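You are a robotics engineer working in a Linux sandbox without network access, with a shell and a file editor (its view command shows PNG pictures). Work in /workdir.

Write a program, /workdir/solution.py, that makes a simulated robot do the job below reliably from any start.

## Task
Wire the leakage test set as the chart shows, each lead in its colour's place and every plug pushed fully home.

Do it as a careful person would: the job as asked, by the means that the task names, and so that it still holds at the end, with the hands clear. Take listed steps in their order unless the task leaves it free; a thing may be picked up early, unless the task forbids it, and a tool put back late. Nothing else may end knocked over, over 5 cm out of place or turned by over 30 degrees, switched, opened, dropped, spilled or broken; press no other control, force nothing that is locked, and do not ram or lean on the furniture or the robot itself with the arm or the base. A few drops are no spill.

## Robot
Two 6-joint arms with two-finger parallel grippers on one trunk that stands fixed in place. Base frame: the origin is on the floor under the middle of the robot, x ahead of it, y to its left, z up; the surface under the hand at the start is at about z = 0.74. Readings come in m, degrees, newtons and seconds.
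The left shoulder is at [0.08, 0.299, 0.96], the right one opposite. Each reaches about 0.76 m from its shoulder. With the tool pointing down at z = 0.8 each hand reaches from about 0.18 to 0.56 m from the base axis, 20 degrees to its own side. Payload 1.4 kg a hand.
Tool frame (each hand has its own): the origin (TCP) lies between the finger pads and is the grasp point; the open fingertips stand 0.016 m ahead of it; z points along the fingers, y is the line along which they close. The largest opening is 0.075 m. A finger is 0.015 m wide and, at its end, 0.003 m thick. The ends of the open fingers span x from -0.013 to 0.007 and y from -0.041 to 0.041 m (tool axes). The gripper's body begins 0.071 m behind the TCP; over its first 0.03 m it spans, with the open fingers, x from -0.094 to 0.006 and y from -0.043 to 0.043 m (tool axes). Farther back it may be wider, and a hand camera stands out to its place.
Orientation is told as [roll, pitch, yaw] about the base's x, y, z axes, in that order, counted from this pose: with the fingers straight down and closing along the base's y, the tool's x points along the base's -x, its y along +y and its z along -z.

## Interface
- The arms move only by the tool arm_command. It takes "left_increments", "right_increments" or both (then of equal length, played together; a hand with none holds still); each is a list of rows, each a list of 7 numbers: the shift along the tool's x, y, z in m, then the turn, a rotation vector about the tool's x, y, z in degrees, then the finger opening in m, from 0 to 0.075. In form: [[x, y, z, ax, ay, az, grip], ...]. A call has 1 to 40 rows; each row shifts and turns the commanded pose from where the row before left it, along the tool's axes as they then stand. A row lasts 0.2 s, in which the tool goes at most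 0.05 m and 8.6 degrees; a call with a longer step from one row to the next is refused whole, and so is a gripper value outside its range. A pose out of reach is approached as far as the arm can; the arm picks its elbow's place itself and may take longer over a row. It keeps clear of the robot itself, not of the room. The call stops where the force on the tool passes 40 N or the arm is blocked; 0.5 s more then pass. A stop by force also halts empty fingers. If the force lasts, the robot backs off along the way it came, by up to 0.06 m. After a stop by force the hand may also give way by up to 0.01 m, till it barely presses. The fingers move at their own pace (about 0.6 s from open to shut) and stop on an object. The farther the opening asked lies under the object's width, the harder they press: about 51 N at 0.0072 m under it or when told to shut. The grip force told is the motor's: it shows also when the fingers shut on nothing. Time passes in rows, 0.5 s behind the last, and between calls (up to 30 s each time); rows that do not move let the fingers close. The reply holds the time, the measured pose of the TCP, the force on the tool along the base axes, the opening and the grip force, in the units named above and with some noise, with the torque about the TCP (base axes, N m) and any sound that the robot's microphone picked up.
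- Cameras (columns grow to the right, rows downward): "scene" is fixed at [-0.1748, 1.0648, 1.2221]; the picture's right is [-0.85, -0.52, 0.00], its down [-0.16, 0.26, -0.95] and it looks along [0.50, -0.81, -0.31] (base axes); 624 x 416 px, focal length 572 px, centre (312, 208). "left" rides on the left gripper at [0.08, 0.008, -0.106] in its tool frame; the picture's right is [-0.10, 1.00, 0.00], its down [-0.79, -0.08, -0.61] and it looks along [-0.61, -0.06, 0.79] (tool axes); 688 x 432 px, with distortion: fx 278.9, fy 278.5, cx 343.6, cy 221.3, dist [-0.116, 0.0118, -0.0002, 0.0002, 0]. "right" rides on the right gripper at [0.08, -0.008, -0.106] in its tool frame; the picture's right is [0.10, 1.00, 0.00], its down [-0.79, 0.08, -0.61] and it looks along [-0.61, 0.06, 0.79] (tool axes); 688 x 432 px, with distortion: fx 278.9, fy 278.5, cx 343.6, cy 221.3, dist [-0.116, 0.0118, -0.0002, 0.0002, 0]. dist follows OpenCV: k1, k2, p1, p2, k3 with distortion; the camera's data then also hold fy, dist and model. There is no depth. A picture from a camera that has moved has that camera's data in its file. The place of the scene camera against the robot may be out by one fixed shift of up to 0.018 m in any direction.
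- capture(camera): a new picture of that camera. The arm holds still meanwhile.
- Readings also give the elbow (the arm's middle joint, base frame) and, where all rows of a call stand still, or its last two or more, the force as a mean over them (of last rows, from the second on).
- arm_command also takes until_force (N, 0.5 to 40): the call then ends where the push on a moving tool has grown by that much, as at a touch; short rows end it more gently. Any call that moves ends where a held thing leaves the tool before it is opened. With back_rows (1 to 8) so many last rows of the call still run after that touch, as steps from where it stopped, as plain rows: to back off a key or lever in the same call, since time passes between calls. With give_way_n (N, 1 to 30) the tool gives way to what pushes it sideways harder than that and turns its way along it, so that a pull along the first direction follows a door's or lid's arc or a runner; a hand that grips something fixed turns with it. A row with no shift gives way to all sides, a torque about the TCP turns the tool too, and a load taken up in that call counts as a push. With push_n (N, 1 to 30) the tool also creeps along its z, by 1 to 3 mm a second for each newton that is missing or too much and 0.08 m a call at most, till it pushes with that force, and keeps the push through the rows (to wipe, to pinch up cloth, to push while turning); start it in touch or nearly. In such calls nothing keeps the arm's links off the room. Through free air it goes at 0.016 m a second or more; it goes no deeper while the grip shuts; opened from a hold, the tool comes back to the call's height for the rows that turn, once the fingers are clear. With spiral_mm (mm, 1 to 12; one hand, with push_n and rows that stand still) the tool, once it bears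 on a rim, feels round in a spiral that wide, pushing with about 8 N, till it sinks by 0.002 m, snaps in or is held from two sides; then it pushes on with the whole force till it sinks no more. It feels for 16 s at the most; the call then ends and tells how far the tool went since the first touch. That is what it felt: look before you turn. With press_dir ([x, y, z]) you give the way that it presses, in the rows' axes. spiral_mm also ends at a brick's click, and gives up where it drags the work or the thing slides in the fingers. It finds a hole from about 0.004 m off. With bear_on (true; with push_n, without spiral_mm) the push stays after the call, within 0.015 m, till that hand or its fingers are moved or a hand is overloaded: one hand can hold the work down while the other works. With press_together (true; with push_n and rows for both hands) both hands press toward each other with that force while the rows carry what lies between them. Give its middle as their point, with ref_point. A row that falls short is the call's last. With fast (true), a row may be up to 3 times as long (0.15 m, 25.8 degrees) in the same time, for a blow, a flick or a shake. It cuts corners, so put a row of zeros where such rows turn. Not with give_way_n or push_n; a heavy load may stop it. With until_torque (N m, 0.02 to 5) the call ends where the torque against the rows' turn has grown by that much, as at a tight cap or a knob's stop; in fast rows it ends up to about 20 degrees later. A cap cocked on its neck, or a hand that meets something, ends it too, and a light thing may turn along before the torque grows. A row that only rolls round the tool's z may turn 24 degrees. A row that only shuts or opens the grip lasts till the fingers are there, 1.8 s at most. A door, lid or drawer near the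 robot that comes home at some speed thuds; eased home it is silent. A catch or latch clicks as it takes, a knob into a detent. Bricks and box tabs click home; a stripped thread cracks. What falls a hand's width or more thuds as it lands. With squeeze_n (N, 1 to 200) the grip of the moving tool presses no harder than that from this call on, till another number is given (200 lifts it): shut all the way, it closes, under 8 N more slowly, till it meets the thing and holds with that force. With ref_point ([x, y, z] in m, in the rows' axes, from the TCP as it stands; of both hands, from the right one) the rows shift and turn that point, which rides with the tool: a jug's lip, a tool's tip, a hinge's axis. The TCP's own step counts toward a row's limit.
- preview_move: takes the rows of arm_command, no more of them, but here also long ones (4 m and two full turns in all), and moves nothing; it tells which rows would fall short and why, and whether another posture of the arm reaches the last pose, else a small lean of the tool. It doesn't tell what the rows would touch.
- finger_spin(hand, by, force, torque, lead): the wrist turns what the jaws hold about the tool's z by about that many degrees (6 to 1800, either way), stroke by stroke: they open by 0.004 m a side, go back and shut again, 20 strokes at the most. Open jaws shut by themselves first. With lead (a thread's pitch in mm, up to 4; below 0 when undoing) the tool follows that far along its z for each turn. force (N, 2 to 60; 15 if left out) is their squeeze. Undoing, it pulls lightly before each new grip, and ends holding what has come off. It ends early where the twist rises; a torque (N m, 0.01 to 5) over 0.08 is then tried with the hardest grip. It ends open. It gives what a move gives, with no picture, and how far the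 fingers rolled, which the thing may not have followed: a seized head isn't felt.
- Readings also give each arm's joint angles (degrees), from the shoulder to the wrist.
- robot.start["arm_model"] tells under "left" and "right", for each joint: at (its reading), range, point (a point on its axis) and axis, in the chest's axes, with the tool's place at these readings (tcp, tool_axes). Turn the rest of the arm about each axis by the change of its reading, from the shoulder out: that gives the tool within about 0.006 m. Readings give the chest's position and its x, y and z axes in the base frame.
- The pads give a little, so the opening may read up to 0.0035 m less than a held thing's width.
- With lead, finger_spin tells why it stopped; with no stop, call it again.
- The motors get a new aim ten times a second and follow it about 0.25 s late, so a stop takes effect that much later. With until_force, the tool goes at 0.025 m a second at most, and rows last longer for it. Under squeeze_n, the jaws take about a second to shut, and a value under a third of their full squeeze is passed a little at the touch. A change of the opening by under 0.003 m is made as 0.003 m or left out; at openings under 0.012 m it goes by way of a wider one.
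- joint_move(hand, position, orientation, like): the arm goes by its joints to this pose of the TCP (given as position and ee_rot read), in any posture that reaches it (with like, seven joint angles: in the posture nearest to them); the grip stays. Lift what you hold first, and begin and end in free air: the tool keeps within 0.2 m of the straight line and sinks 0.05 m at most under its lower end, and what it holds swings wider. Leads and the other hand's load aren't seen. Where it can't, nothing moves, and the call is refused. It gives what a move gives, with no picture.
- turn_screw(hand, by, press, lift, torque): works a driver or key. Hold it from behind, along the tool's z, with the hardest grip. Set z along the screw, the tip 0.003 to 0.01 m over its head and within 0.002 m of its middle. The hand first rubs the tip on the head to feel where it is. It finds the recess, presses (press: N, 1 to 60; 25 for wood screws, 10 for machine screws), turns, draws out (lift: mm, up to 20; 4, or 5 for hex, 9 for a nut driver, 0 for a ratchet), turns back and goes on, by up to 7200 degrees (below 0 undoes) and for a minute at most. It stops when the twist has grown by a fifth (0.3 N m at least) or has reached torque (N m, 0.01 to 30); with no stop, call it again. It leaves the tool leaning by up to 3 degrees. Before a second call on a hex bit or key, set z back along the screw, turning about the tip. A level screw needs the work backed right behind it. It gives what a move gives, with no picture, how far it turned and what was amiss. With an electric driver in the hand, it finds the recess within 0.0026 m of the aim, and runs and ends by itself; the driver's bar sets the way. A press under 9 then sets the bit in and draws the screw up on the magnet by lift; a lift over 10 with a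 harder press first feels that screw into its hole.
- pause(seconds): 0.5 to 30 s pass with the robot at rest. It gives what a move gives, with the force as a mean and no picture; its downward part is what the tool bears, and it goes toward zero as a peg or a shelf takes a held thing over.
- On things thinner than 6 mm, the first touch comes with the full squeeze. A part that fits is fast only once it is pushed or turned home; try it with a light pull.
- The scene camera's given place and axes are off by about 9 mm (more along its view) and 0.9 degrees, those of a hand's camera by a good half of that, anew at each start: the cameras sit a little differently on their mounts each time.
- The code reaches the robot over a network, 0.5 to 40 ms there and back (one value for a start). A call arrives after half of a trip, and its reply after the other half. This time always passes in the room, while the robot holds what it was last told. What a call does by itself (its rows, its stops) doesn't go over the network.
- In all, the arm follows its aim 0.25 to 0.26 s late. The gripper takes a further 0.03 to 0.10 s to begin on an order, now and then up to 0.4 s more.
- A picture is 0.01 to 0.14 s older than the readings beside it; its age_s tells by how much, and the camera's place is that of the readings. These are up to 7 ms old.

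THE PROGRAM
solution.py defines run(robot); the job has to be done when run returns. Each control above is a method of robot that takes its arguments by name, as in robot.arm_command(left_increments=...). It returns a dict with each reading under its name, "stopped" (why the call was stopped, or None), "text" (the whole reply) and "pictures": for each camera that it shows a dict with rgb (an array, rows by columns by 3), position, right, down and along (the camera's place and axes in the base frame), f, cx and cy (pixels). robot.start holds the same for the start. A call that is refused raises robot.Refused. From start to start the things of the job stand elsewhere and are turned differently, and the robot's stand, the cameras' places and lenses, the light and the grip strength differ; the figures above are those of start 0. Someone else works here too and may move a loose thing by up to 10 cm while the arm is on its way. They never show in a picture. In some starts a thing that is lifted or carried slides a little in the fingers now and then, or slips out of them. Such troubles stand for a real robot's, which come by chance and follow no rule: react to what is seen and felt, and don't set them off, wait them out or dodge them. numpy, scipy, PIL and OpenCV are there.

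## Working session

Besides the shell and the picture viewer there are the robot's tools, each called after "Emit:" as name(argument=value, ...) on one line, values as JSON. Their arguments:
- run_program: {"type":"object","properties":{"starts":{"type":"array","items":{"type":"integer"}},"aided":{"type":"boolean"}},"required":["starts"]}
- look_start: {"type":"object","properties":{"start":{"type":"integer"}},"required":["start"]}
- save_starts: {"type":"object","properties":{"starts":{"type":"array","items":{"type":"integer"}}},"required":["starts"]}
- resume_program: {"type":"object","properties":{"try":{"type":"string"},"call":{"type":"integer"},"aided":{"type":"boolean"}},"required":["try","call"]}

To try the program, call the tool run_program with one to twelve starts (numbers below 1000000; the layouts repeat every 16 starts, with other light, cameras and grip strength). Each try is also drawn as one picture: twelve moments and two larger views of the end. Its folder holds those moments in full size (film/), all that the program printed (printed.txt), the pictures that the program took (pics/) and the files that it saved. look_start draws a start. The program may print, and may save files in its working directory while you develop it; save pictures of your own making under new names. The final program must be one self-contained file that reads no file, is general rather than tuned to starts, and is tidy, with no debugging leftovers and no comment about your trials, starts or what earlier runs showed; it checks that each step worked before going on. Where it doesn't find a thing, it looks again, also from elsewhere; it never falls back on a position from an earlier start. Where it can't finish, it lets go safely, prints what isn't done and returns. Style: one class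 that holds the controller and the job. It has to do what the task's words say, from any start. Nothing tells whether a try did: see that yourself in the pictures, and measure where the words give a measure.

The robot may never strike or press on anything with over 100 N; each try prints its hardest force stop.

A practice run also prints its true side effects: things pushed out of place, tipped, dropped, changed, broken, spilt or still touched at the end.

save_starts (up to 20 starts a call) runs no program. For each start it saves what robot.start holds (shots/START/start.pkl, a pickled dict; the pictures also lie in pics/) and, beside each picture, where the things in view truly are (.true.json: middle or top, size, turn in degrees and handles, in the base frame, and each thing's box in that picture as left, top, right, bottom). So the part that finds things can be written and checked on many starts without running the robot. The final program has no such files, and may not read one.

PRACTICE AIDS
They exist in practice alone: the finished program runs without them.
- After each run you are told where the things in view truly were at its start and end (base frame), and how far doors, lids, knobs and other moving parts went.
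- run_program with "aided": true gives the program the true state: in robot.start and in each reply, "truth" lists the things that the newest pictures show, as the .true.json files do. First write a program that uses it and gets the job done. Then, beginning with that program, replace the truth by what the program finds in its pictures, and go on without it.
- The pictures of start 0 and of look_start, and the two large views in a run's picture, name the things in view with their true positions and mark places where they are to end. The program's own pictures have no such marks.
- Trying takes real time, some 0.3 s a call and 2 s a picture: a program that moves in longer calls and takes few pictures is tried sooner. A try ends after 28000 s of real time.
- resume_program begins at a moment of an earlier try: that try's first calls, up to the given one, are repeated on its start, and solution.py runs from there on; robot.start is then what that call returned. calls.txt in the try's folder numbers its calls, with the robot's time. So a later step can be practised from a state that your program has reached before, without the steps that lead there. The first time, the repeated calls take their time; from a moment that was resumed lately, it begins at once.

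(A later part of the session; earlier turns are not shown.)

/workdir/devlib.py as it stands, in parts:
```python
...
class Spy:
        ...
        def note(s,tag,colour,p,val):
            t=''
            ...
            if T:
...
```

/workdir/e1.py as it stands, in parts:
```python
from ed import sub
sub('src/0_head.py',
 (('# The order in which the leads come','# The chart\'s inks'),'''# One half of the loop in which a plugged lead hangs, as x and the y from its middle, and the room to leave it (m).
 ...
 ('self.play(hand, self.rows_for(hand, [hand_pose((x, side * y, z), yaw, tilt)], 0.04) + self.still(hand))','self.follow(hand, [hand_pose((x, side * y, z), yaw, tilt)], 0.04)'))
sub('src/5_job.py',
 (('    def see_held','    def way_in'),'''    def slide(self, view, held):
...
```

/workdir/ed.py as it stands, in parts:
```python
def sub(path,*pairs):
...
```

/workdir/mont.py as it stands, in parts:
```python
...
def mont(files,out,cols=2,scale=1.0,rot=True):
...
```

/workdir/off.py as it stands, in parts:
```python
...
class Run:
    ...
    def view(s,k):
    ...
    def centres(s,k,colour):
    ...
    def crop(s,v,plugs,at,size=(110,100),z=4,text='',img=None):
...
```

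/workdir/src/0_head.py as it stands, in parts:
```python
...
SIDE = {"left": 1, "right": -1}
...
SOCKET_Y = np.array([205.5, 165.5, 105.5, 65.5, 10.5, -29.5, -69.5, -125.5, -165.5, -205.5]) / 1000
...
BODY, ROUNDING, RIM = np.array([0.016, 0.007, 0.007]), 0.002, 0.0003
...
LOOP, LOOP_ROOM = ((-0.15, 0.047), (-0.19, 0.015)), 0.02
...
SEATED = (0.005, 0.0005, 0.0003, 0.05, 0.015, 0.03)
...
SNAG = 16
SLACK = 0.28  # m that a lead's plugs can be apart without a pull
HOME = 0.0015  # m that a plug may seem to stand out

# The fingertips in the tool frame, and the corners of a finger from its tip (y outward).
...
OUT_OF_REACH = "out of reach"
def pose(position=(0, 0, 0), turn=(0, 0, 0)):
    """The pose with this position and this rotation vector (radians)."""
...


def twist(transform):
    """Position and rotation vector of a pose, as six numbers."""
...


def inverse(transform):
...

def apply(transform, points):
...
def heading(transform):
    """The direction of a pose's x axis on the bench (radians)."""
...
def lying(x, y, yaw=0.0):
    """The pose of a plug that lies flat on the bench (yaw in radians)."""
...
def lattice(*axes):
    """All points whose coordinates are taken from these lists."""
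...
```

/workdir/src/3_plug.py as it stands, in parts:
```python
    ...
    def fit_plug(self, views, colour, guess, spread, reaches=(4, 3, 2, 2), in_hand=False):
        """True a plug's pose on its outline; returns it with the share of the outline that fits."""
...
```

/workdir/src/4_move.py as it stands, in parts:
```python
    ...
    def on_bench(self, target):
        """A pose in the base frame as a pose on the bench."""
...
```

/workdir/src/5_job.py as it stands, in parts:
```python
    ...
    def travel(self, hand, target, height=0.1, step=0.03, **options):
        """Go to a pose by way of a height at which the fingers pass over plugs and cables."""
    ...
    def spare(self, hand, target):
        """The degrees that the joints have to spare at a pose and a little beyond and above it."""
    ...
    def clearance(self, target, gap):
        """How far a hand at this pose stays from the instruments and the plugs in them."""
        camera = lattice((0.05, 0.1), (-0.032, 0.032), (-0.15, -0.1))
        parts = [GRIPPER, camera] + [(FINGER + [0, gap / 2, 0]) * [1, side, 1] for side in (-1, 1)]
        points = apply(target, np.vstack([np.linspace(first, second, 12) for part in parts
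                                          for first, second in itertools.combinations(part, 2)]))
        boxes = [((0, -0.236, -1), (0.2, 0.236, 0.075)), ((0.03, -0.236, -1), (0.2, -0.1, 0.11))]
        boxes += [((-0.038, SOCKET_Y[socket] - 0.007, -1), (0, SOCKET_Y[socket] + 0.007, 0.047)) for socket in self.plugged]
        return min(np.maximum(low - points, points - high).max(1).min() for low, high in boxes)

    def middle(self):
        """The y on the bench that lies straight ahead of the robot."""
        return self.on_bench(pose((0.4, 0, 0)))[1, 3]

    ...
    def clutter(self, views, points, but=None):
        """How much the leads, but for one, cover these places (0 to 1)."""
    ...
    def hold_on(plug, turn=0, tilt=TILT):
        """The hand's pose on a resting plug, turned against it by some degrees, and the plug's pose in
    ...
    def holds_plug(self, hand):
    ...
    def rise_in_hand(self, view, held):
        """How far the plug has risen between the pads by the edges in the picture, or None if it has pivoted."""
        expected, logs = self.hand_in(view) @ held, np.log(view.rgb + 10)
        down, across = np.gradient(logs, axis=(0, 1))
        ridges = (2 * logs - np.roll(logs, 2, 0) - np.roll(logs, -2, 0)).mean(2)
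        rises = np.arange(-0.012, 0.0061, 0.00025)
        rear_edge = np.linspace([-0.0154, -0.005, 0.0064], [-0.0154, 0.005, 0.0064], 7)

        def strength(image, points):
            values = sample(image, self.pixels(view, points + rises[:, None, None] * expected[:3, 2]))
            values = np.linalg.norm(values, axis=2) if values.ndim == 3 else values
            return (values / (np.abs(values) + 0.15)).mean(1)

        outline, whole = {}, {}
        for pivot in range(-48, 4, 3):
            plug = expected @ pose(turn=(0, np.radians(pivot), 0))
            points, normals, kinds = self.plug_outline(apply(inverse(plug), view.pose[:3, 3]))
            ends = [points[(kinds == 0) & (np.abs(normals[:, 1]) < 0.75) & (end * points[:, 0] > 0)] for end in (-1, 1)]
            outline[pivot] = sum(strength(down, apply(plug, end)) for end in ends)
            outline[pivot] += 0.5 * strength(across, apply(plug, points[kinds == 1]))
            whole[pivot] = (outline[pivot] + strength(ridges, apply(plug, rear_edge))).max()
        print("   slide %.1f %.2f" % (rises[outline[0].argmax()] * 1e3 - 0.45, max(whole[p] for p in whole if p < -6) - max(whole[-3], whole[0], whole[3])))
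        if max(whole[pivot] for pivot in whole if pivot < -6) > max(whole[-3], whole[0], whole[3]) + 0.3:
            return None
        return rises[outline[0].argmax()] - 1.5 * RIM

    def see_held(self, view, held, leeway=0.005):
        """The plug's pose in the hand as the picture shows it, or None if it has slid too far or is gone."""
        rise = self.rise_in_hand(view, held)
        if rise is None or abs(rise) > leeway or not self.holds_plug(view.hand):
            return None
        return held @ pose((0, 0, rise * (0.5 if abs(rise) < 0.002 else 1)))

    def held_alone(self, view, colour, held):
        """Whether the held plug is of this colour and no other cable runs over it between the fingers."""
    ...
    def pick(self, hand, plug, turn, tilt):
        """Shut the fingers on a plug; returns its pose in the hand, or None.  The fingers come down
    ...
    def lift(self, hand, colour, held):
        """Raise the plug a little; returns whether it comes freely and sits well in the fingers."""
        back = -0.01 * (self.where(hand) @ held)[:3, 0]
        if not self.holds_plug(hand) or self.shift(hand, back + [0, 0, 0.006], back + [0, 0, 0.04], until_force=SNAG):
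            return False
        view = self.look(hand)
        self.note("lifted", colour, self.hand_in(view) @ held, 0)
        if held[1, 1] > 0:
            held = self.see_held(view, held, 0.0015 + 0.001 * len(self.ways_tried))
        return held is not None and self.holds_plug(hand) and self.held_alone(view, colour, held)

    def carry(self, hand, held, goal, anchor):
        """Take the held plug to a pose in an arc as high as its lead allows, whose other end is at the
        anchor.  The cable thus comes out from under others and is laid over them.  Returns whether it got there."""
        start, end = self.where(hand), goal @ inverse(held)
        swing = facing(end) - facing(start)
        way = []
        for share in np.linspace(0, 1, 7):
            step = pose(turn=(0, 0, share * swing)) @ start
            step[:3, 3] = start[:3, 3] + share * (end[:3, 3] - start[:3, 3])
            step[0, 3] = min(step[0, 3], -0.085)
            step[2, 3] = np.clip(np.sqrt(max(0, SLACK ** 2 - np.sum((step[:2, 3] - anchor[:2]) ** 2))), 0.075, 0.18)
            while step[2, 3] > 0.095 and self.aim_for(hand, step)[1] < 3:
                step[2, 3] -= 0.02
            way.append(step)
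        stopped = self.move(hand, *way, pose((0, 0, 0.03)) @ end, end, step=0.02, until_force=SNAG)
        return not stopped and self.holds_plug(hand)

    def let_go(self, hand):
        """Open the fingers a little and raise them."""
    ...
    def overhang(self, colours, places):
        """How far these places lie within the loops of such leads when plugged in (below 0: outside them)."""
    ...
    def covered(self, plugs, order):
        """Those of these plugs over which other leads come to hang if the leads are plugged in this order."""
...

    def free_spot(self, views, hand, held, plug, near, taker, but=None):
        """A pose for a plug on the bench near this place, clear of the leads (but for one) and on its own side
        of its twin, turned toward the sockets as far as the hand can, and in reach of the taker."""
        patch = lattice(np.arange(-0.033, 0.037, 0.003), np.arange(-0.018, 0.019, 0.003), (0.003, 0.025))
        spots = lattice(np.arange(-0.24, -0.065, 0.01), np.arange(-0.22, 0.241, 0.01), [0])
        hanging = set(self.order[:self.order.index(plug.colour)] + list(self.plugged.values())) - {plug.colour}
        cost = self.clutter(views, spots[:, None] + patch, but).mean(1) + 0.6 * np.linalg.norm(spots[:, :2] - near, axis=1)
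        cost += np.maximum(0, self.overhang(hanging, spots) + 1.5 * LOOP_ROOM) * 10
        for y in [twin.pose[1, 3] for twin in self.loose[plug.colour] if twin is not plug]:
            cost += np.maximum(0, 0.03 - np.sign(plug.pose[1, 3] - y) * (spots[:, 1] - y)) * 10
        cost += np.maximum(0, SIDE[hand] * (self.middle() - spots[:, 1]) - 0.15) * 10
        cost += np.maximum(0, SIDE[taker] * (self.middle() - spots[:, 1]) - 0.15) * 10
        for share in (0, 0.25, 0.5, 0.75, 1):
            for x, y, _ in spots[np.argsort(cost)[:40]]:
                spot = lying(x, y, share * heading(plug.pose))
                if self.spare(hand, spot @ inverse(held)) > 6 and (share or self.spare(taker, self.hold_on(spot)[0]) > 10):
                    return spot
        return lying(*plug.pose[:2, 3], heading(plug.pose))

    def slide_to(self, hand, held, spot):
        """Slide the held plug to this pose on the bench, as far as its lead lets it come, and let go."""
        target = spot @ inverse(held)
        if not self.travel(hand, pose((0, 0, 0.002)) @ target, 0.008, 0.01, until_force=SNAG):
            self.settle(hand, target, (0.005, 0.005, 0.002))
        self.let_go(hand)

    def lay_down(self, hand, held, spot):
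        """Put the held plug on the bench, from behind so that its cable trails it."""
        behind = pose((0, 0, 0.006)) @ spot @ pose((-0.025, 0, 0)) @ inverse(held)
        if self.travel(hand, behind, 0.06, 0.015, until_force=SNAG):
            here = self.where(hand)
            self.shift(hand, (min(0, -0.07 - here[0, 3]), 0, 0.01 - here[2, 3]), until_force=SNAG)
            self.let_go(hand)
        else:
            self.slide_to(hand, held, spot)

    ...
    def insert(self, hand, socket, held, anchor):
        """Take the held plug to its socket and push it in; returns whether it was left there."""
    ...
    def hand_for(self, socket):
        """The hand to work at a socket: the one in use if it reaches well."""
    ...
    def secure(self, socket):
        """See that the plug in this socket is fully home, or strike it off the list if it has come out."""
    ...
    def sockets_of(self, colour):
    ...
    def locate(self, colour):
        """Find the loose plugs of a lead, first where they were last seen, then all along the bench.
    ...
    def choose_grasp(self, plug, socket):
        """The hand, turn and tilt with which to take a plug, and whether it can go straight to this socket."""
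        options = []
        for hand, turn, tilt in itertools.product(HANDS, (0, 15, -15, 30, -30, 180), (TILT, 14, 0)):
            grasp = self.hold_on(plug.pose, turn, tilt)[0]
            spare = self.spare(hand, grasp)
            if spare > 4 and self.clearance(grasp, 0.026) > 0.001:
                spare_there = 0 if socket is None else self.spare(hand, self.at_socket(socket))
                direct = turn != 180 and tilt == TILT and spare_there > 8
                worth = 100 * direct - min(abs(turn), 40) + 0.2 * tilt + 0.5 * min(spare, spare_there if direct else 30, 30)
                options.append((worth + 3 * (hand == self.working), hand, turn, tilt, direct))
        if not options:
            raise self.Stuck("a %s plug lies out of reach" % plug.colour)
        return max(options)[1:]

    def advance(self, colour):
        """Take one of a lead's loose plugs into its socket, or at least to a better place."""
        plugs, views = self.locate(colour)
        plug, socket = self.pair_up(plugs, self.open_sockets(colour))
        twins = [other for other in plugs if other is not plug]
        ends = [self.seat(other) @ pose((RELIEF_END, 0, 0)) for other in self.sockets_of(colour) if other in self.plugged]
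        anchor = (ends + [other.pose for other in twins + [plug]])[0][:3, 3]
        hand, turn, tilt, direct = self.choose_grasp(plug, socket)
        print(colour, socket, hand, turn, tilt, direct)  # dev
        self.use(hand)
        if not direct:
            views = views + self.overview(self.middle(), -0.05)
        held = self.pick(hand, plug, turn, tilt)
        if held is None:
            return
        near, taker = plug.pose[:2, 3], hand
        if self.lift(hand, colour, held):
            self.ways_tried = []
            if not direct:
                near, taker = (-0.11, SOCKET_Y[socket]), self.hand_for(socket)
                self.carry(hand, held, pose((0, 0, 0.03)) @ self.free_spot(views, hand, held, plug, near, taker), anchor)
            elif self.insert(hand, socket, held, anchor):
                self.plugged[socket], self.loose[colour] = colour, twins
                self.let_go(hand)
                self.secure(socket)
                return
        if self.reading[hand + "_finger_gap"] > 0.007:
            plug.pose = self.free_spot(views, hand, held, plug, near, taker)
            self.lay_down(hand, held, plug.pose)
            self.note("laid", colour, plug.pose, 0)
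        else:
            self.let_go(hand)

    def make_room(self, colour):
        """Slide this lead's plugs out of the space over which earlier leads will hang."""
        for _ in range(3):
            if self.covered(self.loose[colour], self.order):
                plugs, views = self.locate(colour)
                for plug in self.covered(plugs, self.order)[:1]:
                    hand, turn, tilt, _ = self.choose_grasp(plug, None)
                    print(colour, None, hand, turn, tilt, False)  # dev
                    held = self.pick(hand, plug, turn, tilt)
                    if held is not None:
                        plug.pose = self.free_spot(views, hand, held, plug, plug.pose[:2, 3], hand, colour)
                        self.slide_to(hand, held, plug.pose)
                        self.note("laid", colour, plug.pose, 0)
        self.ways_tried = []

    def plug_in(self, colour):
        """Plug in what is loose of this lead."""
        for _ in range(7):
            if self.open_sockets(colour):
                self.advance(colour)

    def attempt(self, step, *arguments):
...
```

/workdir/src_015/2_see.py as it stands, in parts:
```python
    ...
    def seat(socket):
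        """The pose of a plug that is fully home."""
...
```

```bash
cd /workdir; export OMP_NUM_THREADS=1; python3 - <<'EOF'
from ed import sub
sub('src/0_head.py',('SLACK = 0.28  # m that a lead\'s plugs can be apart without a pull\n','SLACK = 0.28  # m that a lead\'s plugs can be apart without a pull\nTRUNK = (0.16, 0, 0.85)  # the upper front edge of the robot\'s stand\n'))
sub('src/5_job.py',
('''from the instruments and the plugs in them."""''','''from the instruments, the plugs in them and the robot's stand."""'''),
('''((0.03, -0.236, -1), (0.2, -0.1, 0.11))]''','''((0.03, -0.236, -1), (0.2, -0.1, 0.11)),
                 ((-1, -1, -1), self.on_bench(pose(TRUNK))[:3, 3] + [0, 1, 0])]'''),
('    def middle(self):','''    def reaches(self, hand, target):
        return self.spare(hand, target) > 5 and self.clearance(target, 0.026) > 0.001

    def middle(self):'''),
('rises[outline[0].argmax()] - 1.5 * RIM','rises[outline[0].argmax()] - RIM'),('* 1e3 - 0.45','* 1e3 - 0.3'),
('def see_held(self, view, held, leeway=0.005):','def see_held(self, view, held):'),('abs(rise) > leeway','abs(rise) > 0.005'),
('''returns whether it comes freely and sits well in the fingers.''','''returns whether it comes freely and alone.'''),
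('''        if held[1, 1] > 0:
            held = self.see_held(view, held, 0.0015 + 0.001 * len(self.ways_tried))
        return held is not None and self.holds_plug(hand) and self.held_alone(view, colour, held)
''','''        rise = self.rise_in_hand(view, held) if held[1, 1] > 0 else None
        return self.holds_plug(hand) and (rise is None or self.held_alone(view, colour, held @ pose((0, 0, rise))))
'''),
('    def carry(self, hand, held, goal, anchor):','''    def anchor(self, plug):
        """Where the other end of a plug's lead is."""
        ends = [self.seat(socket) for socket in self.sockets_of(plug.colour) if socket in self.plugged]
        return (ends + [twin.pose for twin in self.loose[plug.colour] if twin is not plug] + [plug.pose])[0][:2, 3]

    def carry(self, hand, held, goal, anchor):'''),
('(step[:2, 3] - anchor[:2])','(step[:2, 3] - anchor)'),
(('    def free_spot','    def slide_to'),'''    def free_spot(self, views, hand, held, plug, near, taker, but=None):
        """A pose for a plug on the bench near this place: clear of the leads (but for one) and of their loops,
        on its own side of its twin, turned as its cable comes, and in reach of this hand and of the taker."""
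        anchor, front = self.anchor(plug), self.on_bench(pose(TRUNK))[0, 3] + 0.16
        spots = lattice(np.arange(max(front, -0.22), -0.065, 0.01), np.arange(-0.22, 0.241, 0.01))
        yaws = np.clip(3 * (spots[:, 1] - anchor[1]), -0.5, 0.5)
        patch = lattice(np.arange(-0.033, 0.037, 0.003), np.arange(-0.018, 0.019, 0.003), (-0.004, 0.018))
        patches = np.array([apply(lying(*spot, yaw), patch) for spot, yaw in zip(spots, yaws)])
        hanging = set(self.order[:self.order.index(plug.colour)] + list(self.plugged.values())) - {plug.colour}
        cost = self.clutter(views, patches, but).mean(1) + 0.6 * np.linalg.norm(spots - near, axis=1)
        cost += 4 * np.maximum(0, self.overhang(hanging, spots) + 1.5 * LOOP_ROOM)
        cost += 10 * np.maximum(0, np.linalg.norm(spots - anchor, axis=1) + 0.02 - SLACK)
        cost += sum(10 * np.maximum(0, SIDE[arm] * (self.middle() - spots[:, 1]) - 0.21) for arm in (hand, taker))
        if len(self.loose[plug.colour]) > 1:
            cost += 6 * np.maximum(0, 0.03 - np.sign(plug.pose[1, 3] - anchor[1]) * (spots[:, 1] - anchor[1]))
        for turned in (False, True):
            for index in np.argsort(cost)[:80]:
                for share in (0.25, 0.5, 0.75, 1) if turned else (0, -0.8):
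                    spot = lying(*spots[index], share * heading(plug.pose) if turned else (1 - share) * yaws[index])
                    if self.reaches(hand, spot @ inverse(held)) and (turned or self.reaches(taker, self.hold_on(spot)[0])):
                        return spot
        return lying(*plug.pose[:2, 3], heading(plug.pose))

'''),
('if self.travel(hand, behind, 0.06, 0.015, until_force=SNAG):','if self.travel(hand, behind, 0.06, 0.015, until_force=SNAG) not in (None, OUT_OF_REACH):'),
('if spare > 4 and self.clearance(grasp, 0.026) > 0.001:','if spare > 4 and self.clearance(grasp, 0.026) > 0.001:'),
(('        twins = [other','        hand, turn, tilt, direct = self.choose'),''),
(('        near, taker = plug.pose[:2, 3], hand\n','        if self.reading[hand + "_finger_gap"] > 0.007:\n            plug.pose'),'''        near, taker, anchor = plug.pose[:2, 3], hand, self.anchor(plug)
        if self.lift(hand, colour, held):
            near, taker, self.ways_tried = (-0.12, SOCKET_Y[socket]), self.hand_for(socket), []
            if not direct:
                self.carry(hand, held, pose((0, 0, 0.03)) @ self.free_spot(views, hand, held, plug, near, taker), anchor)
            elif self.insert(hand, socket, held, anchor):
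                self.plugged[socket], self.loose[colour] = colour, [twin for twin in plugs if twin is not plug]
                self.let_go(hand)
                self.secure(socket)
                return
'''),
(('    def make_room','    def plug_in'),'''    def make_room(self, colour):
        """Slide this lead's plugs out of the space over which earlier leads will hang."""
        for _ in range(3):
            if not self.covered(self.loose[colour], self.order):
                return
            plugs, views = self.locate(colour)
            for plug in self.covered(plugs, self.order):
                hand, turn, tilt, _ = self.choose_grasp(plug, None)
                spot = self.free_spot(views, hand, self.hold_on(plug.pose, turn, tilt)[1], plug, plug.pose[:2, 3], hand, colour)
                if np.linalg.norm((spot - plug.pose)[:2, 3]) > 0.02:
                    break
            else:
                return
            print(colour, None, hand, turn, tilt, False)  # dev
            held = self.pick(hand, plug, turn, tilt)
            if held is not None:
                plug.pose, self.ways_tried = spot, []
                self.slide_to(hand, held, spot)
                self.note("laid", colour, plug.pose, 0)

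'''))
EOF
python3 chk.py
cat > t19.py <<'EOF'
from off import *
import os
def out2(self,view,socket,rolls,spread):
    fits=[]
    for start,roll in itertools.product((0,-.004,-.008,-.012),rolls):
        guess=pose((start,0,0))@self.seat(socket)@pose(turn=(roll,0,0))
        plug,share=self.fit_plug([view],self.chart[socket],guess,spread,(3,2,2),in_hand=True)
        fits.append((share,self.seat(socket)[0,3]-plug[0,3],np.degrees(twist(plug)[3])))
    return max(fits)
R=[];ims=[]
for d in sorted(sum([glob.glob('/workdir/runs/'+a+'*') for a in sys.argv[1:]],[])):
    if not os.path.exists(d+'/views.pkl') or os.path.getsize(d+'/views.pkl')<1000: continue
    r=Run(d.split('/')[-1]); w=r.w
    for k,V in enumerate(r.V):
        h=V['pose']@V['tips']
        if not(.09<h[2,3]<.107 and -.05<h[0,3]<-.03 and .02<V['gap']<.028 and V['truth']): continue
        v=r.view(k)
        for s in range(10):
            if abs(SOCKET_Y[s]-h[1,3])>.05 or (w.chart[s] not in('black','blue')): continue
            cs=[c for c in r.centres(k,w.chart[s]) if abs(c[1]-SOCKET_Y[s])<.004 and abs(c[2]-.04)<.004]
            t=-.008-cs[0][0] if cs else np.nan
            a=out2(w,v,s,(0,),SEATED); b=out2(w,v,s,(0,.4,-.4,.785),(.005,.0005,.0003,.2,.015,.03))
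            R.append((d[-7:],k,s,t,a,b))
            if cs and (a[0]<.62 or abs(b[1]-t)>.0012) or (not cs and b[0]>.4):
                print(d[-7:],k,s,'true %.1f  old %.2f %.1f  new %.2f %.1f roll %.0f'%(t*1e3,a[0],a[1]*1e3,b[0],b[1]*1e3,b[2]))
                ims.append(r.crop(v,[pose((-b[1],0,0))@w.seat(s)@pose(turn=(np.radians(b[2]),0,0))],w.seat(s)[:3,3],size=(60,70),z=3,text='%s %d'%(d[-7:],k)))
print(len(R),sum(np.isnan(x[3]) for x in R)); mont(ims[:32],'v/m.png',8)
EOF
python3 t19.py 018 015_start23 015_start7 017_start0
```

```text
missing attrs ['note'] unused methods ['prepare', 'wire']
unused globals ['LeakageSetWiring']
long lines 9 total 1433
start23 94 4 true nan  old 0.39 -1.2  new 0.42 -2.1 roll 39
start23 135 4 true 0.0  old 0.60 -0.8  new 0.72 -2.3 roll 8
start23 147 4 true 0.0  old 0.59 0.0  new 0.78 -2.6 roll 10
start23 159 4 true 0.0  old 0.65 -0.8  new 0.74 -1.4 roll 9
_start7 135 4 true 0.0  old 0.55 -0.2  new 0.78 -2.5 roll 9
_start7 162 4 true 0.0  old 0.62 -0.6  new 0.75 -0.4 roll 8
_start0 61 0 true 0.0  old 0.64 0.4  new 0.77 -2.4 roll 31
_start0 169 4 true 0.0  old 0.68 -0.6  new 0.76 -2.9 roll 32
_start0 215 4 true 0.0  old 0.57 0.6  new 0.78 -2.6 roll 9
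start10 66 0 true 0.0  old 0.66 -0.5  new 0.75 -2.4 roll 32
start10 133 4 true 0.0  old 0.62 -0.4  new 0.76 -1.5 roll 7
start10 162 4 true 0.0  old 0.75 -0.2  new 0.81 -2.8 roll 43
start10 173 4 true 0.0  old 0.63 -0.2  new 0.71 -2.7 roll 47
start10 184 4 true 0.0  old 0.64 -0.8  new 0.71 -2.9 roll 43
start16 57 0 true 0.0  old 0.57 -0.9  new 0.66 -2.4 roll 40
start16 118 4 true 0.0  old 0.59 -0.0  new 0.83 -0.2 roll 2
start16 150 9 true 0.0  old 0.13 -0.6  new 0.18 -1.1 roll -25
start16 151 9 true 0.0  old 0.34 2.6  new 0.38 3.4 roll 14
start16 178 4 true 0.0  old 0.57 0.2  new 0.71 -0.0 roll 6
start16 198 4 true 0.0  old 0.62 0.1  new 0.84 -0.0 roll 2
start31 135 4 true 0.0  old 0.70 -0.8  new 0.81 -3.0 roll -27
start31 148 4 true 0.0  old 0.68 -1.2  new 0.82 -2.8 roll 47
start34 60 0 true 0.0  old 0.65 -0.3  new 0.77 -3.0 roll 34
start34 125 4 true 0.0  old 0.65 0.0  new 0.76 -2.9 roll 37
start34 155 4 true 0.0  old 0.70 -0.9  new 0.82 -2.8 roll 55
_start4 62 0 true 0.0  old 0.59 -0.4  new 0.68 -2.0 roll 9
_start4 144 4 true 0.0  old 0.71 -0.5  new 0.75 -2.5 roll -26
_start9 50 0 true 0.0  old 0.76 -1.3  new 0.78 -1.3 roll 2
_start9 59 0 true 0.0  old 0.59 -0.1  new 0.76 -3.0 roll 32
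_start9 117 4 true 0.0  old 0.62 0.2  new 0.74 -2.8 roll 36
_start9 145 4 true 0.0  old 0.69 -0.2  new 0.79 -2.5 roll -20
152 43
```

View /workdir/v/m.png

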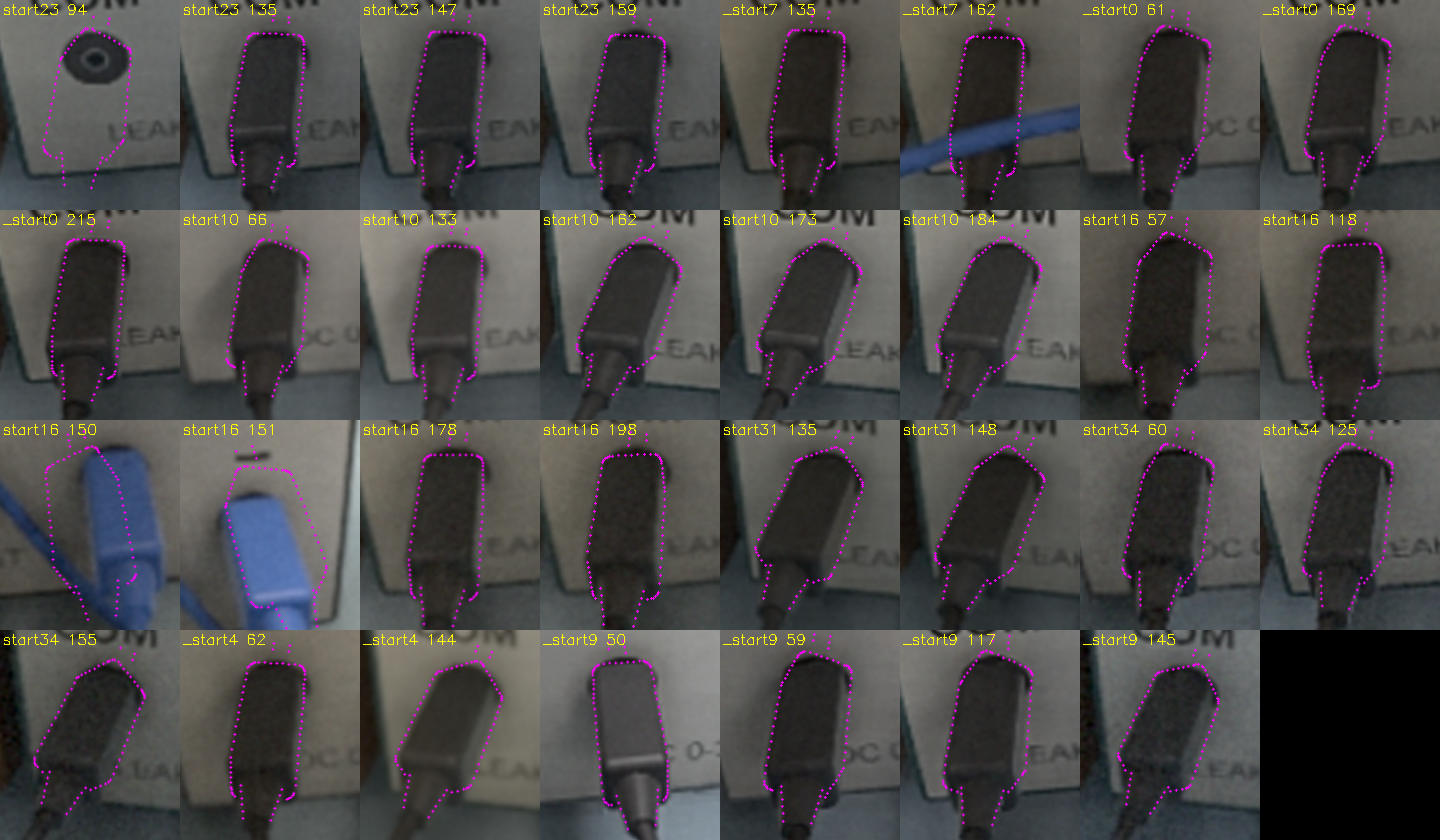

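```bash
cd /workdir; ls; wc -l src/*.py; cat src/0_head.py src/1_arm.py
```

```text
__pycache__
a1.py
a2.py
a3.py
a4.py
a5.py
a6.py
a7.py
an.py
ba.pkl
chk.py
dev.py
devlib.py
e1.py
ed.py
ev.pkl
ev.py
full.py
hv.py
ih.pkl
ih.py
ihF.pkl
ihG.pkl
ihH.pkl
init.pkl
k1.py
k2.py
lay.py
lay2.py
lg.sh
mkih.py
mkih2.py
mont.py
off.py
pics
pp.py
pred.pkl
pred0.pkl
pv.py
runs
sh.py
shots
sm.py
solution.py
src
src_014
src_015
start0
t1.py
t10.py
t11.py
t12.py
t13.py
t14.py
t15.py
t16.py
t17.py
t18.py
t19.py
t2.py
t3.py
t4.py
t5.py
t6.py
t7.py
t8.py
t9.py
top.py
v
  161 src/0_head.py
   98 src/1_arm.py
  267 src/2_see.py
  205 src/3_plug.py
   95 src/4_move.py
  607 src/5_job.py
 1433 total
"""Wire the leakage test set as its chart shows.

All work is planned in the bench frame: its origin lies on the bench top under the middle of the
instruments' fronts, x points into the instruments, y to the left along them and z up.  Each hand's
camera finds this frame from the sockets and panels, which also calibrates the arm's readings.
A plug's frame lies in the middle of its body, with x along the pin.  A hand's frame lies between
the lowest corners of its fingertips, with the tool's axes.  Poses are 4 x 4 matrices.
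"""
import itertools
from types import SimpleNamespace

import cv2
import numpy as np
from scipy.spatial.transform import Rotation

HANDS = ("left", "right")
SIDE = {"left": 1, "right": -1}
JOINTS = [0, 1, 3, 4, 5, 6]
FINGERS_DOWN = np.diag([-1.0, 1.0, -1.0])

# The test set (m): sockets from left to right, panels as (middle, half width).
SOCKET_Y = np.array([205.5, 165.5, 105.5, 65.5, 10.5, -29.5, -69.5, -125.5, -165.5, -205.5]) / 1000
SOCKET_Z, SOCKET_RADIUS = 0.040, 0.00785
PANELS = np.array([[185.5, 47.0], [85.5, 41.6], [-29.5, 62.2], [-165.5, 62.1]]) / 1000
PANEL_TOP = 0.072

# A plug (m): half its body, the rounding of its edges, its dim rim in pictures, its pin and its strain relief.
BODY, ROUNDING, RIM = np.array([0.016, 0.007, 0.007]), 0.002, 0.0003
PIN_TIP, PIN_RADIUS = 0.033, 0.002
PIN_LENGTH = PIN_TIP - BODY[0]
RELIEF_END, RELIEF_RADII = -0.028, (0.0045, 0.0024)

# The leads' hues, as log(R/G) and log(B/G) less those of the bench top.
HUES = {"black": (0.17, -0.08), "red": (1.20, -0.18), "green": (-0.70, -0.62), "yellow": (0.30, -1.15),
        "blue": (-0.35, 0.57)}

# One half of the loop in which a plugged lead hangs, as x and the y from its middle, and the room to leave it (m).
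LOOP, LOOP_ROOM = ((-0.15, 0.047), (-0.19, 0.015)), 0.02

# The chart's inks, as shares of its white.
INKS = {"black": (0.25, 0.25, 0.25), "red": (0.75, 0.25, 0.25), "green": (0.25, 0.62, 0.35),
        "blue": (0.25, 0.40, 0.80), "yellow": (0.95, 0.78, 0.28)}

# How far a plug may be from where it is expected (m, radians): on the bench, on a cable, in a socket.
LYING = (0.01, 0.01, 0.0006, 0.03, 0.03, 0.3)
PROPPED = (0.01, 0.005, 0.005, 0.4, 0.15, 0.3)
SEATED = (0.005, 0.0005, 0.0003, 0.05, 0.015, 0.03)

# The stiffness of the arms' joints (N m per radian), and the lean of the fingers on a plug (degrees).
STIFFNESS = np.array([250.0, 300.0, 200.0, 14.0, 12.0, 8.0])
TILT = 28
FLEX = 0.00025  # m per N that the readings run ahead of a pushing hand

# The pushes on a plug, in turn: force (N), pitch and yaw (degrees).  A lead that pulls by SNAG (N) is caught.
PUSHES = [(force, 0, 0) for force in (0, 4, 7, 10, 12, 14, 16, 18)] + [
    (force, size * pitch, size * yaw) for force, size in ((18, 2), (19, 4), (21, 2))
    for pitch, yaw in ((-1, 0), (1, 0), (0, 1), (0, -1))] + [(21, 0, 0)]
SNAG = 16
SLACK = 0.28  # m that a lead's plugs can be apart without a pull
TRUNK = (0.16, 0, 0.85)  # the upper front edge of the robot's stand
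HOME = 0.0015  # m that a plug may seem to stand out

# The fingertips in the tool frame, and the corners of a finger from its tip (y outward).
FINGERTIPS = np.array([0.007, 0.0, 0.016])
FINGER = np.array([[0, 0, 0], [0, 2, 0], [-12, 0, 0], [-12, 2, 0], [0, 24, -56], [0, 26, -72], [0, 2, -72],
                   [-75, 2, -68], [-75, 26, -68]]) / 1000
GRIPPER = np.array(list(itertools.product((-0.1, 0.003), (-0.048, 0.048), (-0.1, -0.068))))
OPEN = 0.075
OUT_OF_REACH = "out of reach"


def pose(position=(0, 0, 0), turn=(0, 0, 0)):
    """The pose with this position and this rotation vector (radians)."""
    result = np.eye(4)
    result[:3, :3] = cv2.Rodrigues(np.array(turn, float))[0]
    result[:3, 3] = position
    return result


def twist(transform):
    """Position and rotation vector of a pose, as six numbers."""
    return np.r_[transform[:3, 3], Rotation.from_matrix(transform[:3, :3]).as_rotvec()]


def inverse(transform):
    return np.linalg.inv(transform)


def apply(transform, points):
    return np.asarray(points) @ transform[:3, :3].T + transform[:3, 3]


def unit(vectors):
    return vectors / np.linalg.norm(vectors, axis=-1, keepdims=True)


def heading(transform):
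    """The direction of a pose's x axis on the bench (radians)."""
    return np.arctan2(transform[1, 0], transform[0, 0])


def facing(hand):
    """The direction on the bench in which a hand faces (radians)."""
    return np.arctan2(-hand[0, 1], hand[1, 1])


def hand_pose(position, yaw, tilt):
    """A hand whose fingers lean forward by tilt and which faces along yaw (degrees)."""
    result = pose(position, (0, 0, np.radians(yaw))) @ pose(turn=(0, -np.radians(tilt), 0))
    result[:3, :3] = result[:3, :3] @ FINGERS_DOWN
    return result


def lying(x, y, yaw=0.0):
    """The pose of a plug that lies flat on the bench (yaw in radians)."""
    return pose((x, y, BODY[2]), (0, 0, yaw))


def lattice(*axes):
    """All points whose coordinates are taken from these lists."""
    return np.array(list(itertools.product(*axes)), float)


def sample(image, pixels):
    """The image's values at an array of (column, row) places."""
    flat = pixels.reshape(-1, 2).astype(np.float32)
    padded = np.r_[flat, np.zeros((1024 - len(flat) % 1024, 2), np.float32)].reshape(-1, 1024, 2)
    values = cv2.remap(image, padded, None, cv2.INTER_LINEAR, borderMode=cv2.BORDER_REPLICATE)
    return values.reshape(padded.size // 2, -1)[:len(flat)].reshape(pixels.shape[:-1] + image.shape[2:])


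def ramp(values, low, high):
    return np.clip((values - low) / (high - low), 0, 1)


class LeakageSetWiring:
    """Controller and job: finds the test set, reads the chart and plugs the five leads in."""

    class Stuck(Exception):
        """A step did not work; the text tells which."""

    def __init__(self, robot):
        self.robot = robot
        self.reading = robot.start
        self.arm = robot.start["arm_model"]
        self.chest = np.array(robot.start["chest position"])
        self.grip = {hand: OPEN for hand in HANDS}
        self.mount = {hand: inverse(self.tool_reading(hand)) @ self.camera_reading(robot.start["pictures"][hand])
                      for hand in HANDS}
        self.fingertips = {hand: inverse(self.mount[hand]) @ pose(FINGERTIPS) for hand in HANDS}
        self.errors, self.error_spread = self.expected_errors()
        self.sightings = []
        self.bench_colour = {}
        self.chart = None
        self.plugged = {}
        self.loose = {colour: [] for colour in HUES}
        self.order = list(HUES)
        self.mistaken = []
        self.ways_tried = []
        self.working = HANDS[0]

    # ---------------------------------------------------------------- the arms and their errors

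    def tool_reading(self, hand):
        result = pose(self.reading[hand + "_position"])
        angles = self.reading[hand + "_ee_rot"]
        result[:3, :3] = Rotation.from_euler("xyz", angles, degrees=True).as_matrix() @ FINGERS_DOWN
        return result

    def joint_reading(self, hand):
        return np.array(self.reading[hand + "_joint angles"])[JOINTS]

    @staticmethod
    def camera_reading(picture):
        result = pose(picture["position"])
        result[:3, :3] = Rotation.from_matrix(np.c_[picture["right"], picture["down"], picture["along"]]).as_matrix()
        return result

    @staticmethod
    def expected_errors():
        """Mean and spread of the unknowns: the bench's place (x, y, z, yaw), then for each arm six
        joint offsets, three compliances (per N m of gravity) and the shift and turn of its camera."""
        mean = np.r_[np.zeros(6), np.radians([0.03, 0.06, 0.45]), np.zeros(6)]
        spread = np.r_[np.radians([0.5, 0.5, 0.6, 2.5, 2.5, 2.5, 0.05, 0.08, 0.25]), [0.005] * 3, [0.01] * 3]
        return np.r_[0.5, 0.0, 0.74, 0.0, mean, mean], np.r_[0.3, 0.3, 0.01, 0.05, spread, spread]

    @staticmethod
    def turn_about(axis, point, angle):
        result = pose(turn=axis * angle)
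        result[:3, 3] = point - result[:3, :3] @ point
        return result

    def posture(self, hand, joints):
        """Axes, gravity torques and tool pose of an arm at these joint angles, in the base frame."""
        model, moved, axes, points = self.arm[hand], pose(self.chest), [], []
        for index, angle in zip(JOINTS, joints):
            axes.append(moved[:3, :3] @ unit(np.array(model["axis"][index])))
            points.append(apply(moved, model["point"][index]))
            moved = self.turn_about(axes[-1], points[-1], np.radians(angle - model["at"][index])) @ moved
        tool = pose(model["tcp"])
        tool[:3, :3] = Rotation.from_matrix(np.array(model["tool_axes"]).T).as_matrix()
        tool, axes, points = moved @ tool, np.array(axes), np.array(points)
        masses = np.array([points[2], points[3], 0.6 * points[5] + 0.4 * tool[:3, 3]])
        weights = 9.81 * np.array([[0, 0, 0], [1.5, 1, 1], [0, 1, 1], [0, 0, 1], [0, 0, 1], [0, 0, 1]])
        levers = weights @ masses - weights.sum(1)[:, None] * points
        torques = (np.cross(levers, [0, 0, -1]) * axes).sum(1)
        return SimpleNamespace(joints=joints, axes=axes, points=points, torques=torques, tool=tool)

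    def corrections(self, hand, posture, errors=None):
        """The poses (before, after) that turn a camera's reading into its true pose on the bench."""
        errors = self.errors if errors is None else errors
        own = errors[4:19] if hand == "left" else errors[19:]
        angles = own[:6] + np.r_[0, own[6:9], own[8], 0] * posture.torques
        before = inverse(pose(errors[:3], (0, 0, errors[3])))
        for axis, point, angle in zip(posture.axes, posture.points, angles):
            before = before @ self.turn_about(axis, point, angle)
        return before, pose(own[9:12], own[12:])

    def where(self, hand):
        """The hand's true pose on the bench."""
        before, after = self.corrections(hand, self.posture(hand, self.joint_reading(hand)))
        return before @ self.tool_reading(hand) @ self.mount[hand] @ after @ self.fingertips[hand]

    def aim_for(self, hand, target):
        """The tool reading that puts the hand at a pose, and the degrees that the joints have to spare."""
        limits = np.array(self.arm[hand]["range"])[JOINTS]
        posture = self.posture(hand, np.array([0.0, 25.0, 100.0, 40.0, 90.0, 0.0]))
        for _ in range(25):
            before, after = self.corrections(hand, posture)
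            aim = inverse(before) @ target @ inverse(self.mount[hand] @ after @ self.fingertips[hand])
            miss = np.r_[aim[:3, 3] - posture.tool[:3, 3], twist(aim @ inverse(posture.tool))[3:]]
            if np.abs(miss).max() < 2e-4:
                return aim, min((posture.joints - limits[:, 0]).min(), (limits[:, 1] - posture.joints).min())
            jacobian = np.c_[np.cross(posture.axes, posture.tool[:3, 3] - posture.points), posture.axes].T
            step = np.degrees(np.linalg.solve(jacobian.T @ jacobian + 1e-5 * np.eye(6), jacobian.T @ miss))
            posture = self.posture(hand, posture.joints + step * min(1, 25 / np.abs(step).max()))
        return aim, -90.0

    def calibrate(self):
        """Fit the bench's place and the arms' errors to all sightings of the instruments."""
        mean, spread = self.expected_errors()
        nudges = np.diag(spread * 1e-3)

        def misses(errors, sighting):
            before, after = self.corrections(sighting.hand, sighting.posture, errors)
            return sighting.weight @ twist(before @ sighting.read @ after @ sighting.inverse)

        for _ in range(4):
            normal, gradient = np.diag(spread ** -2), (self.errors - mean) / spread ** 2
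            for sighting in self.sightings:
                miss = misses(self.errors, sighting)
                jacobian = np.zeros((6, len(mean)))
                for i in np.r_[0:4, 4:19] if sighting.hand == "left" else np.r_[0:4, 19:34]:
                    jacobian[:, i] = (misses(self.errors + nudges[i], sighting) - miss) / nudges[i, i]
                trust = 1 / max(1, np.linalg.norm(miss) / 3)
                normal += trust * jacobian.T @ jacobian
                gradient += trust * jacobian.T @ miss
            self.errors = self.errors - np.linalg.solve(normal, gradient)
```

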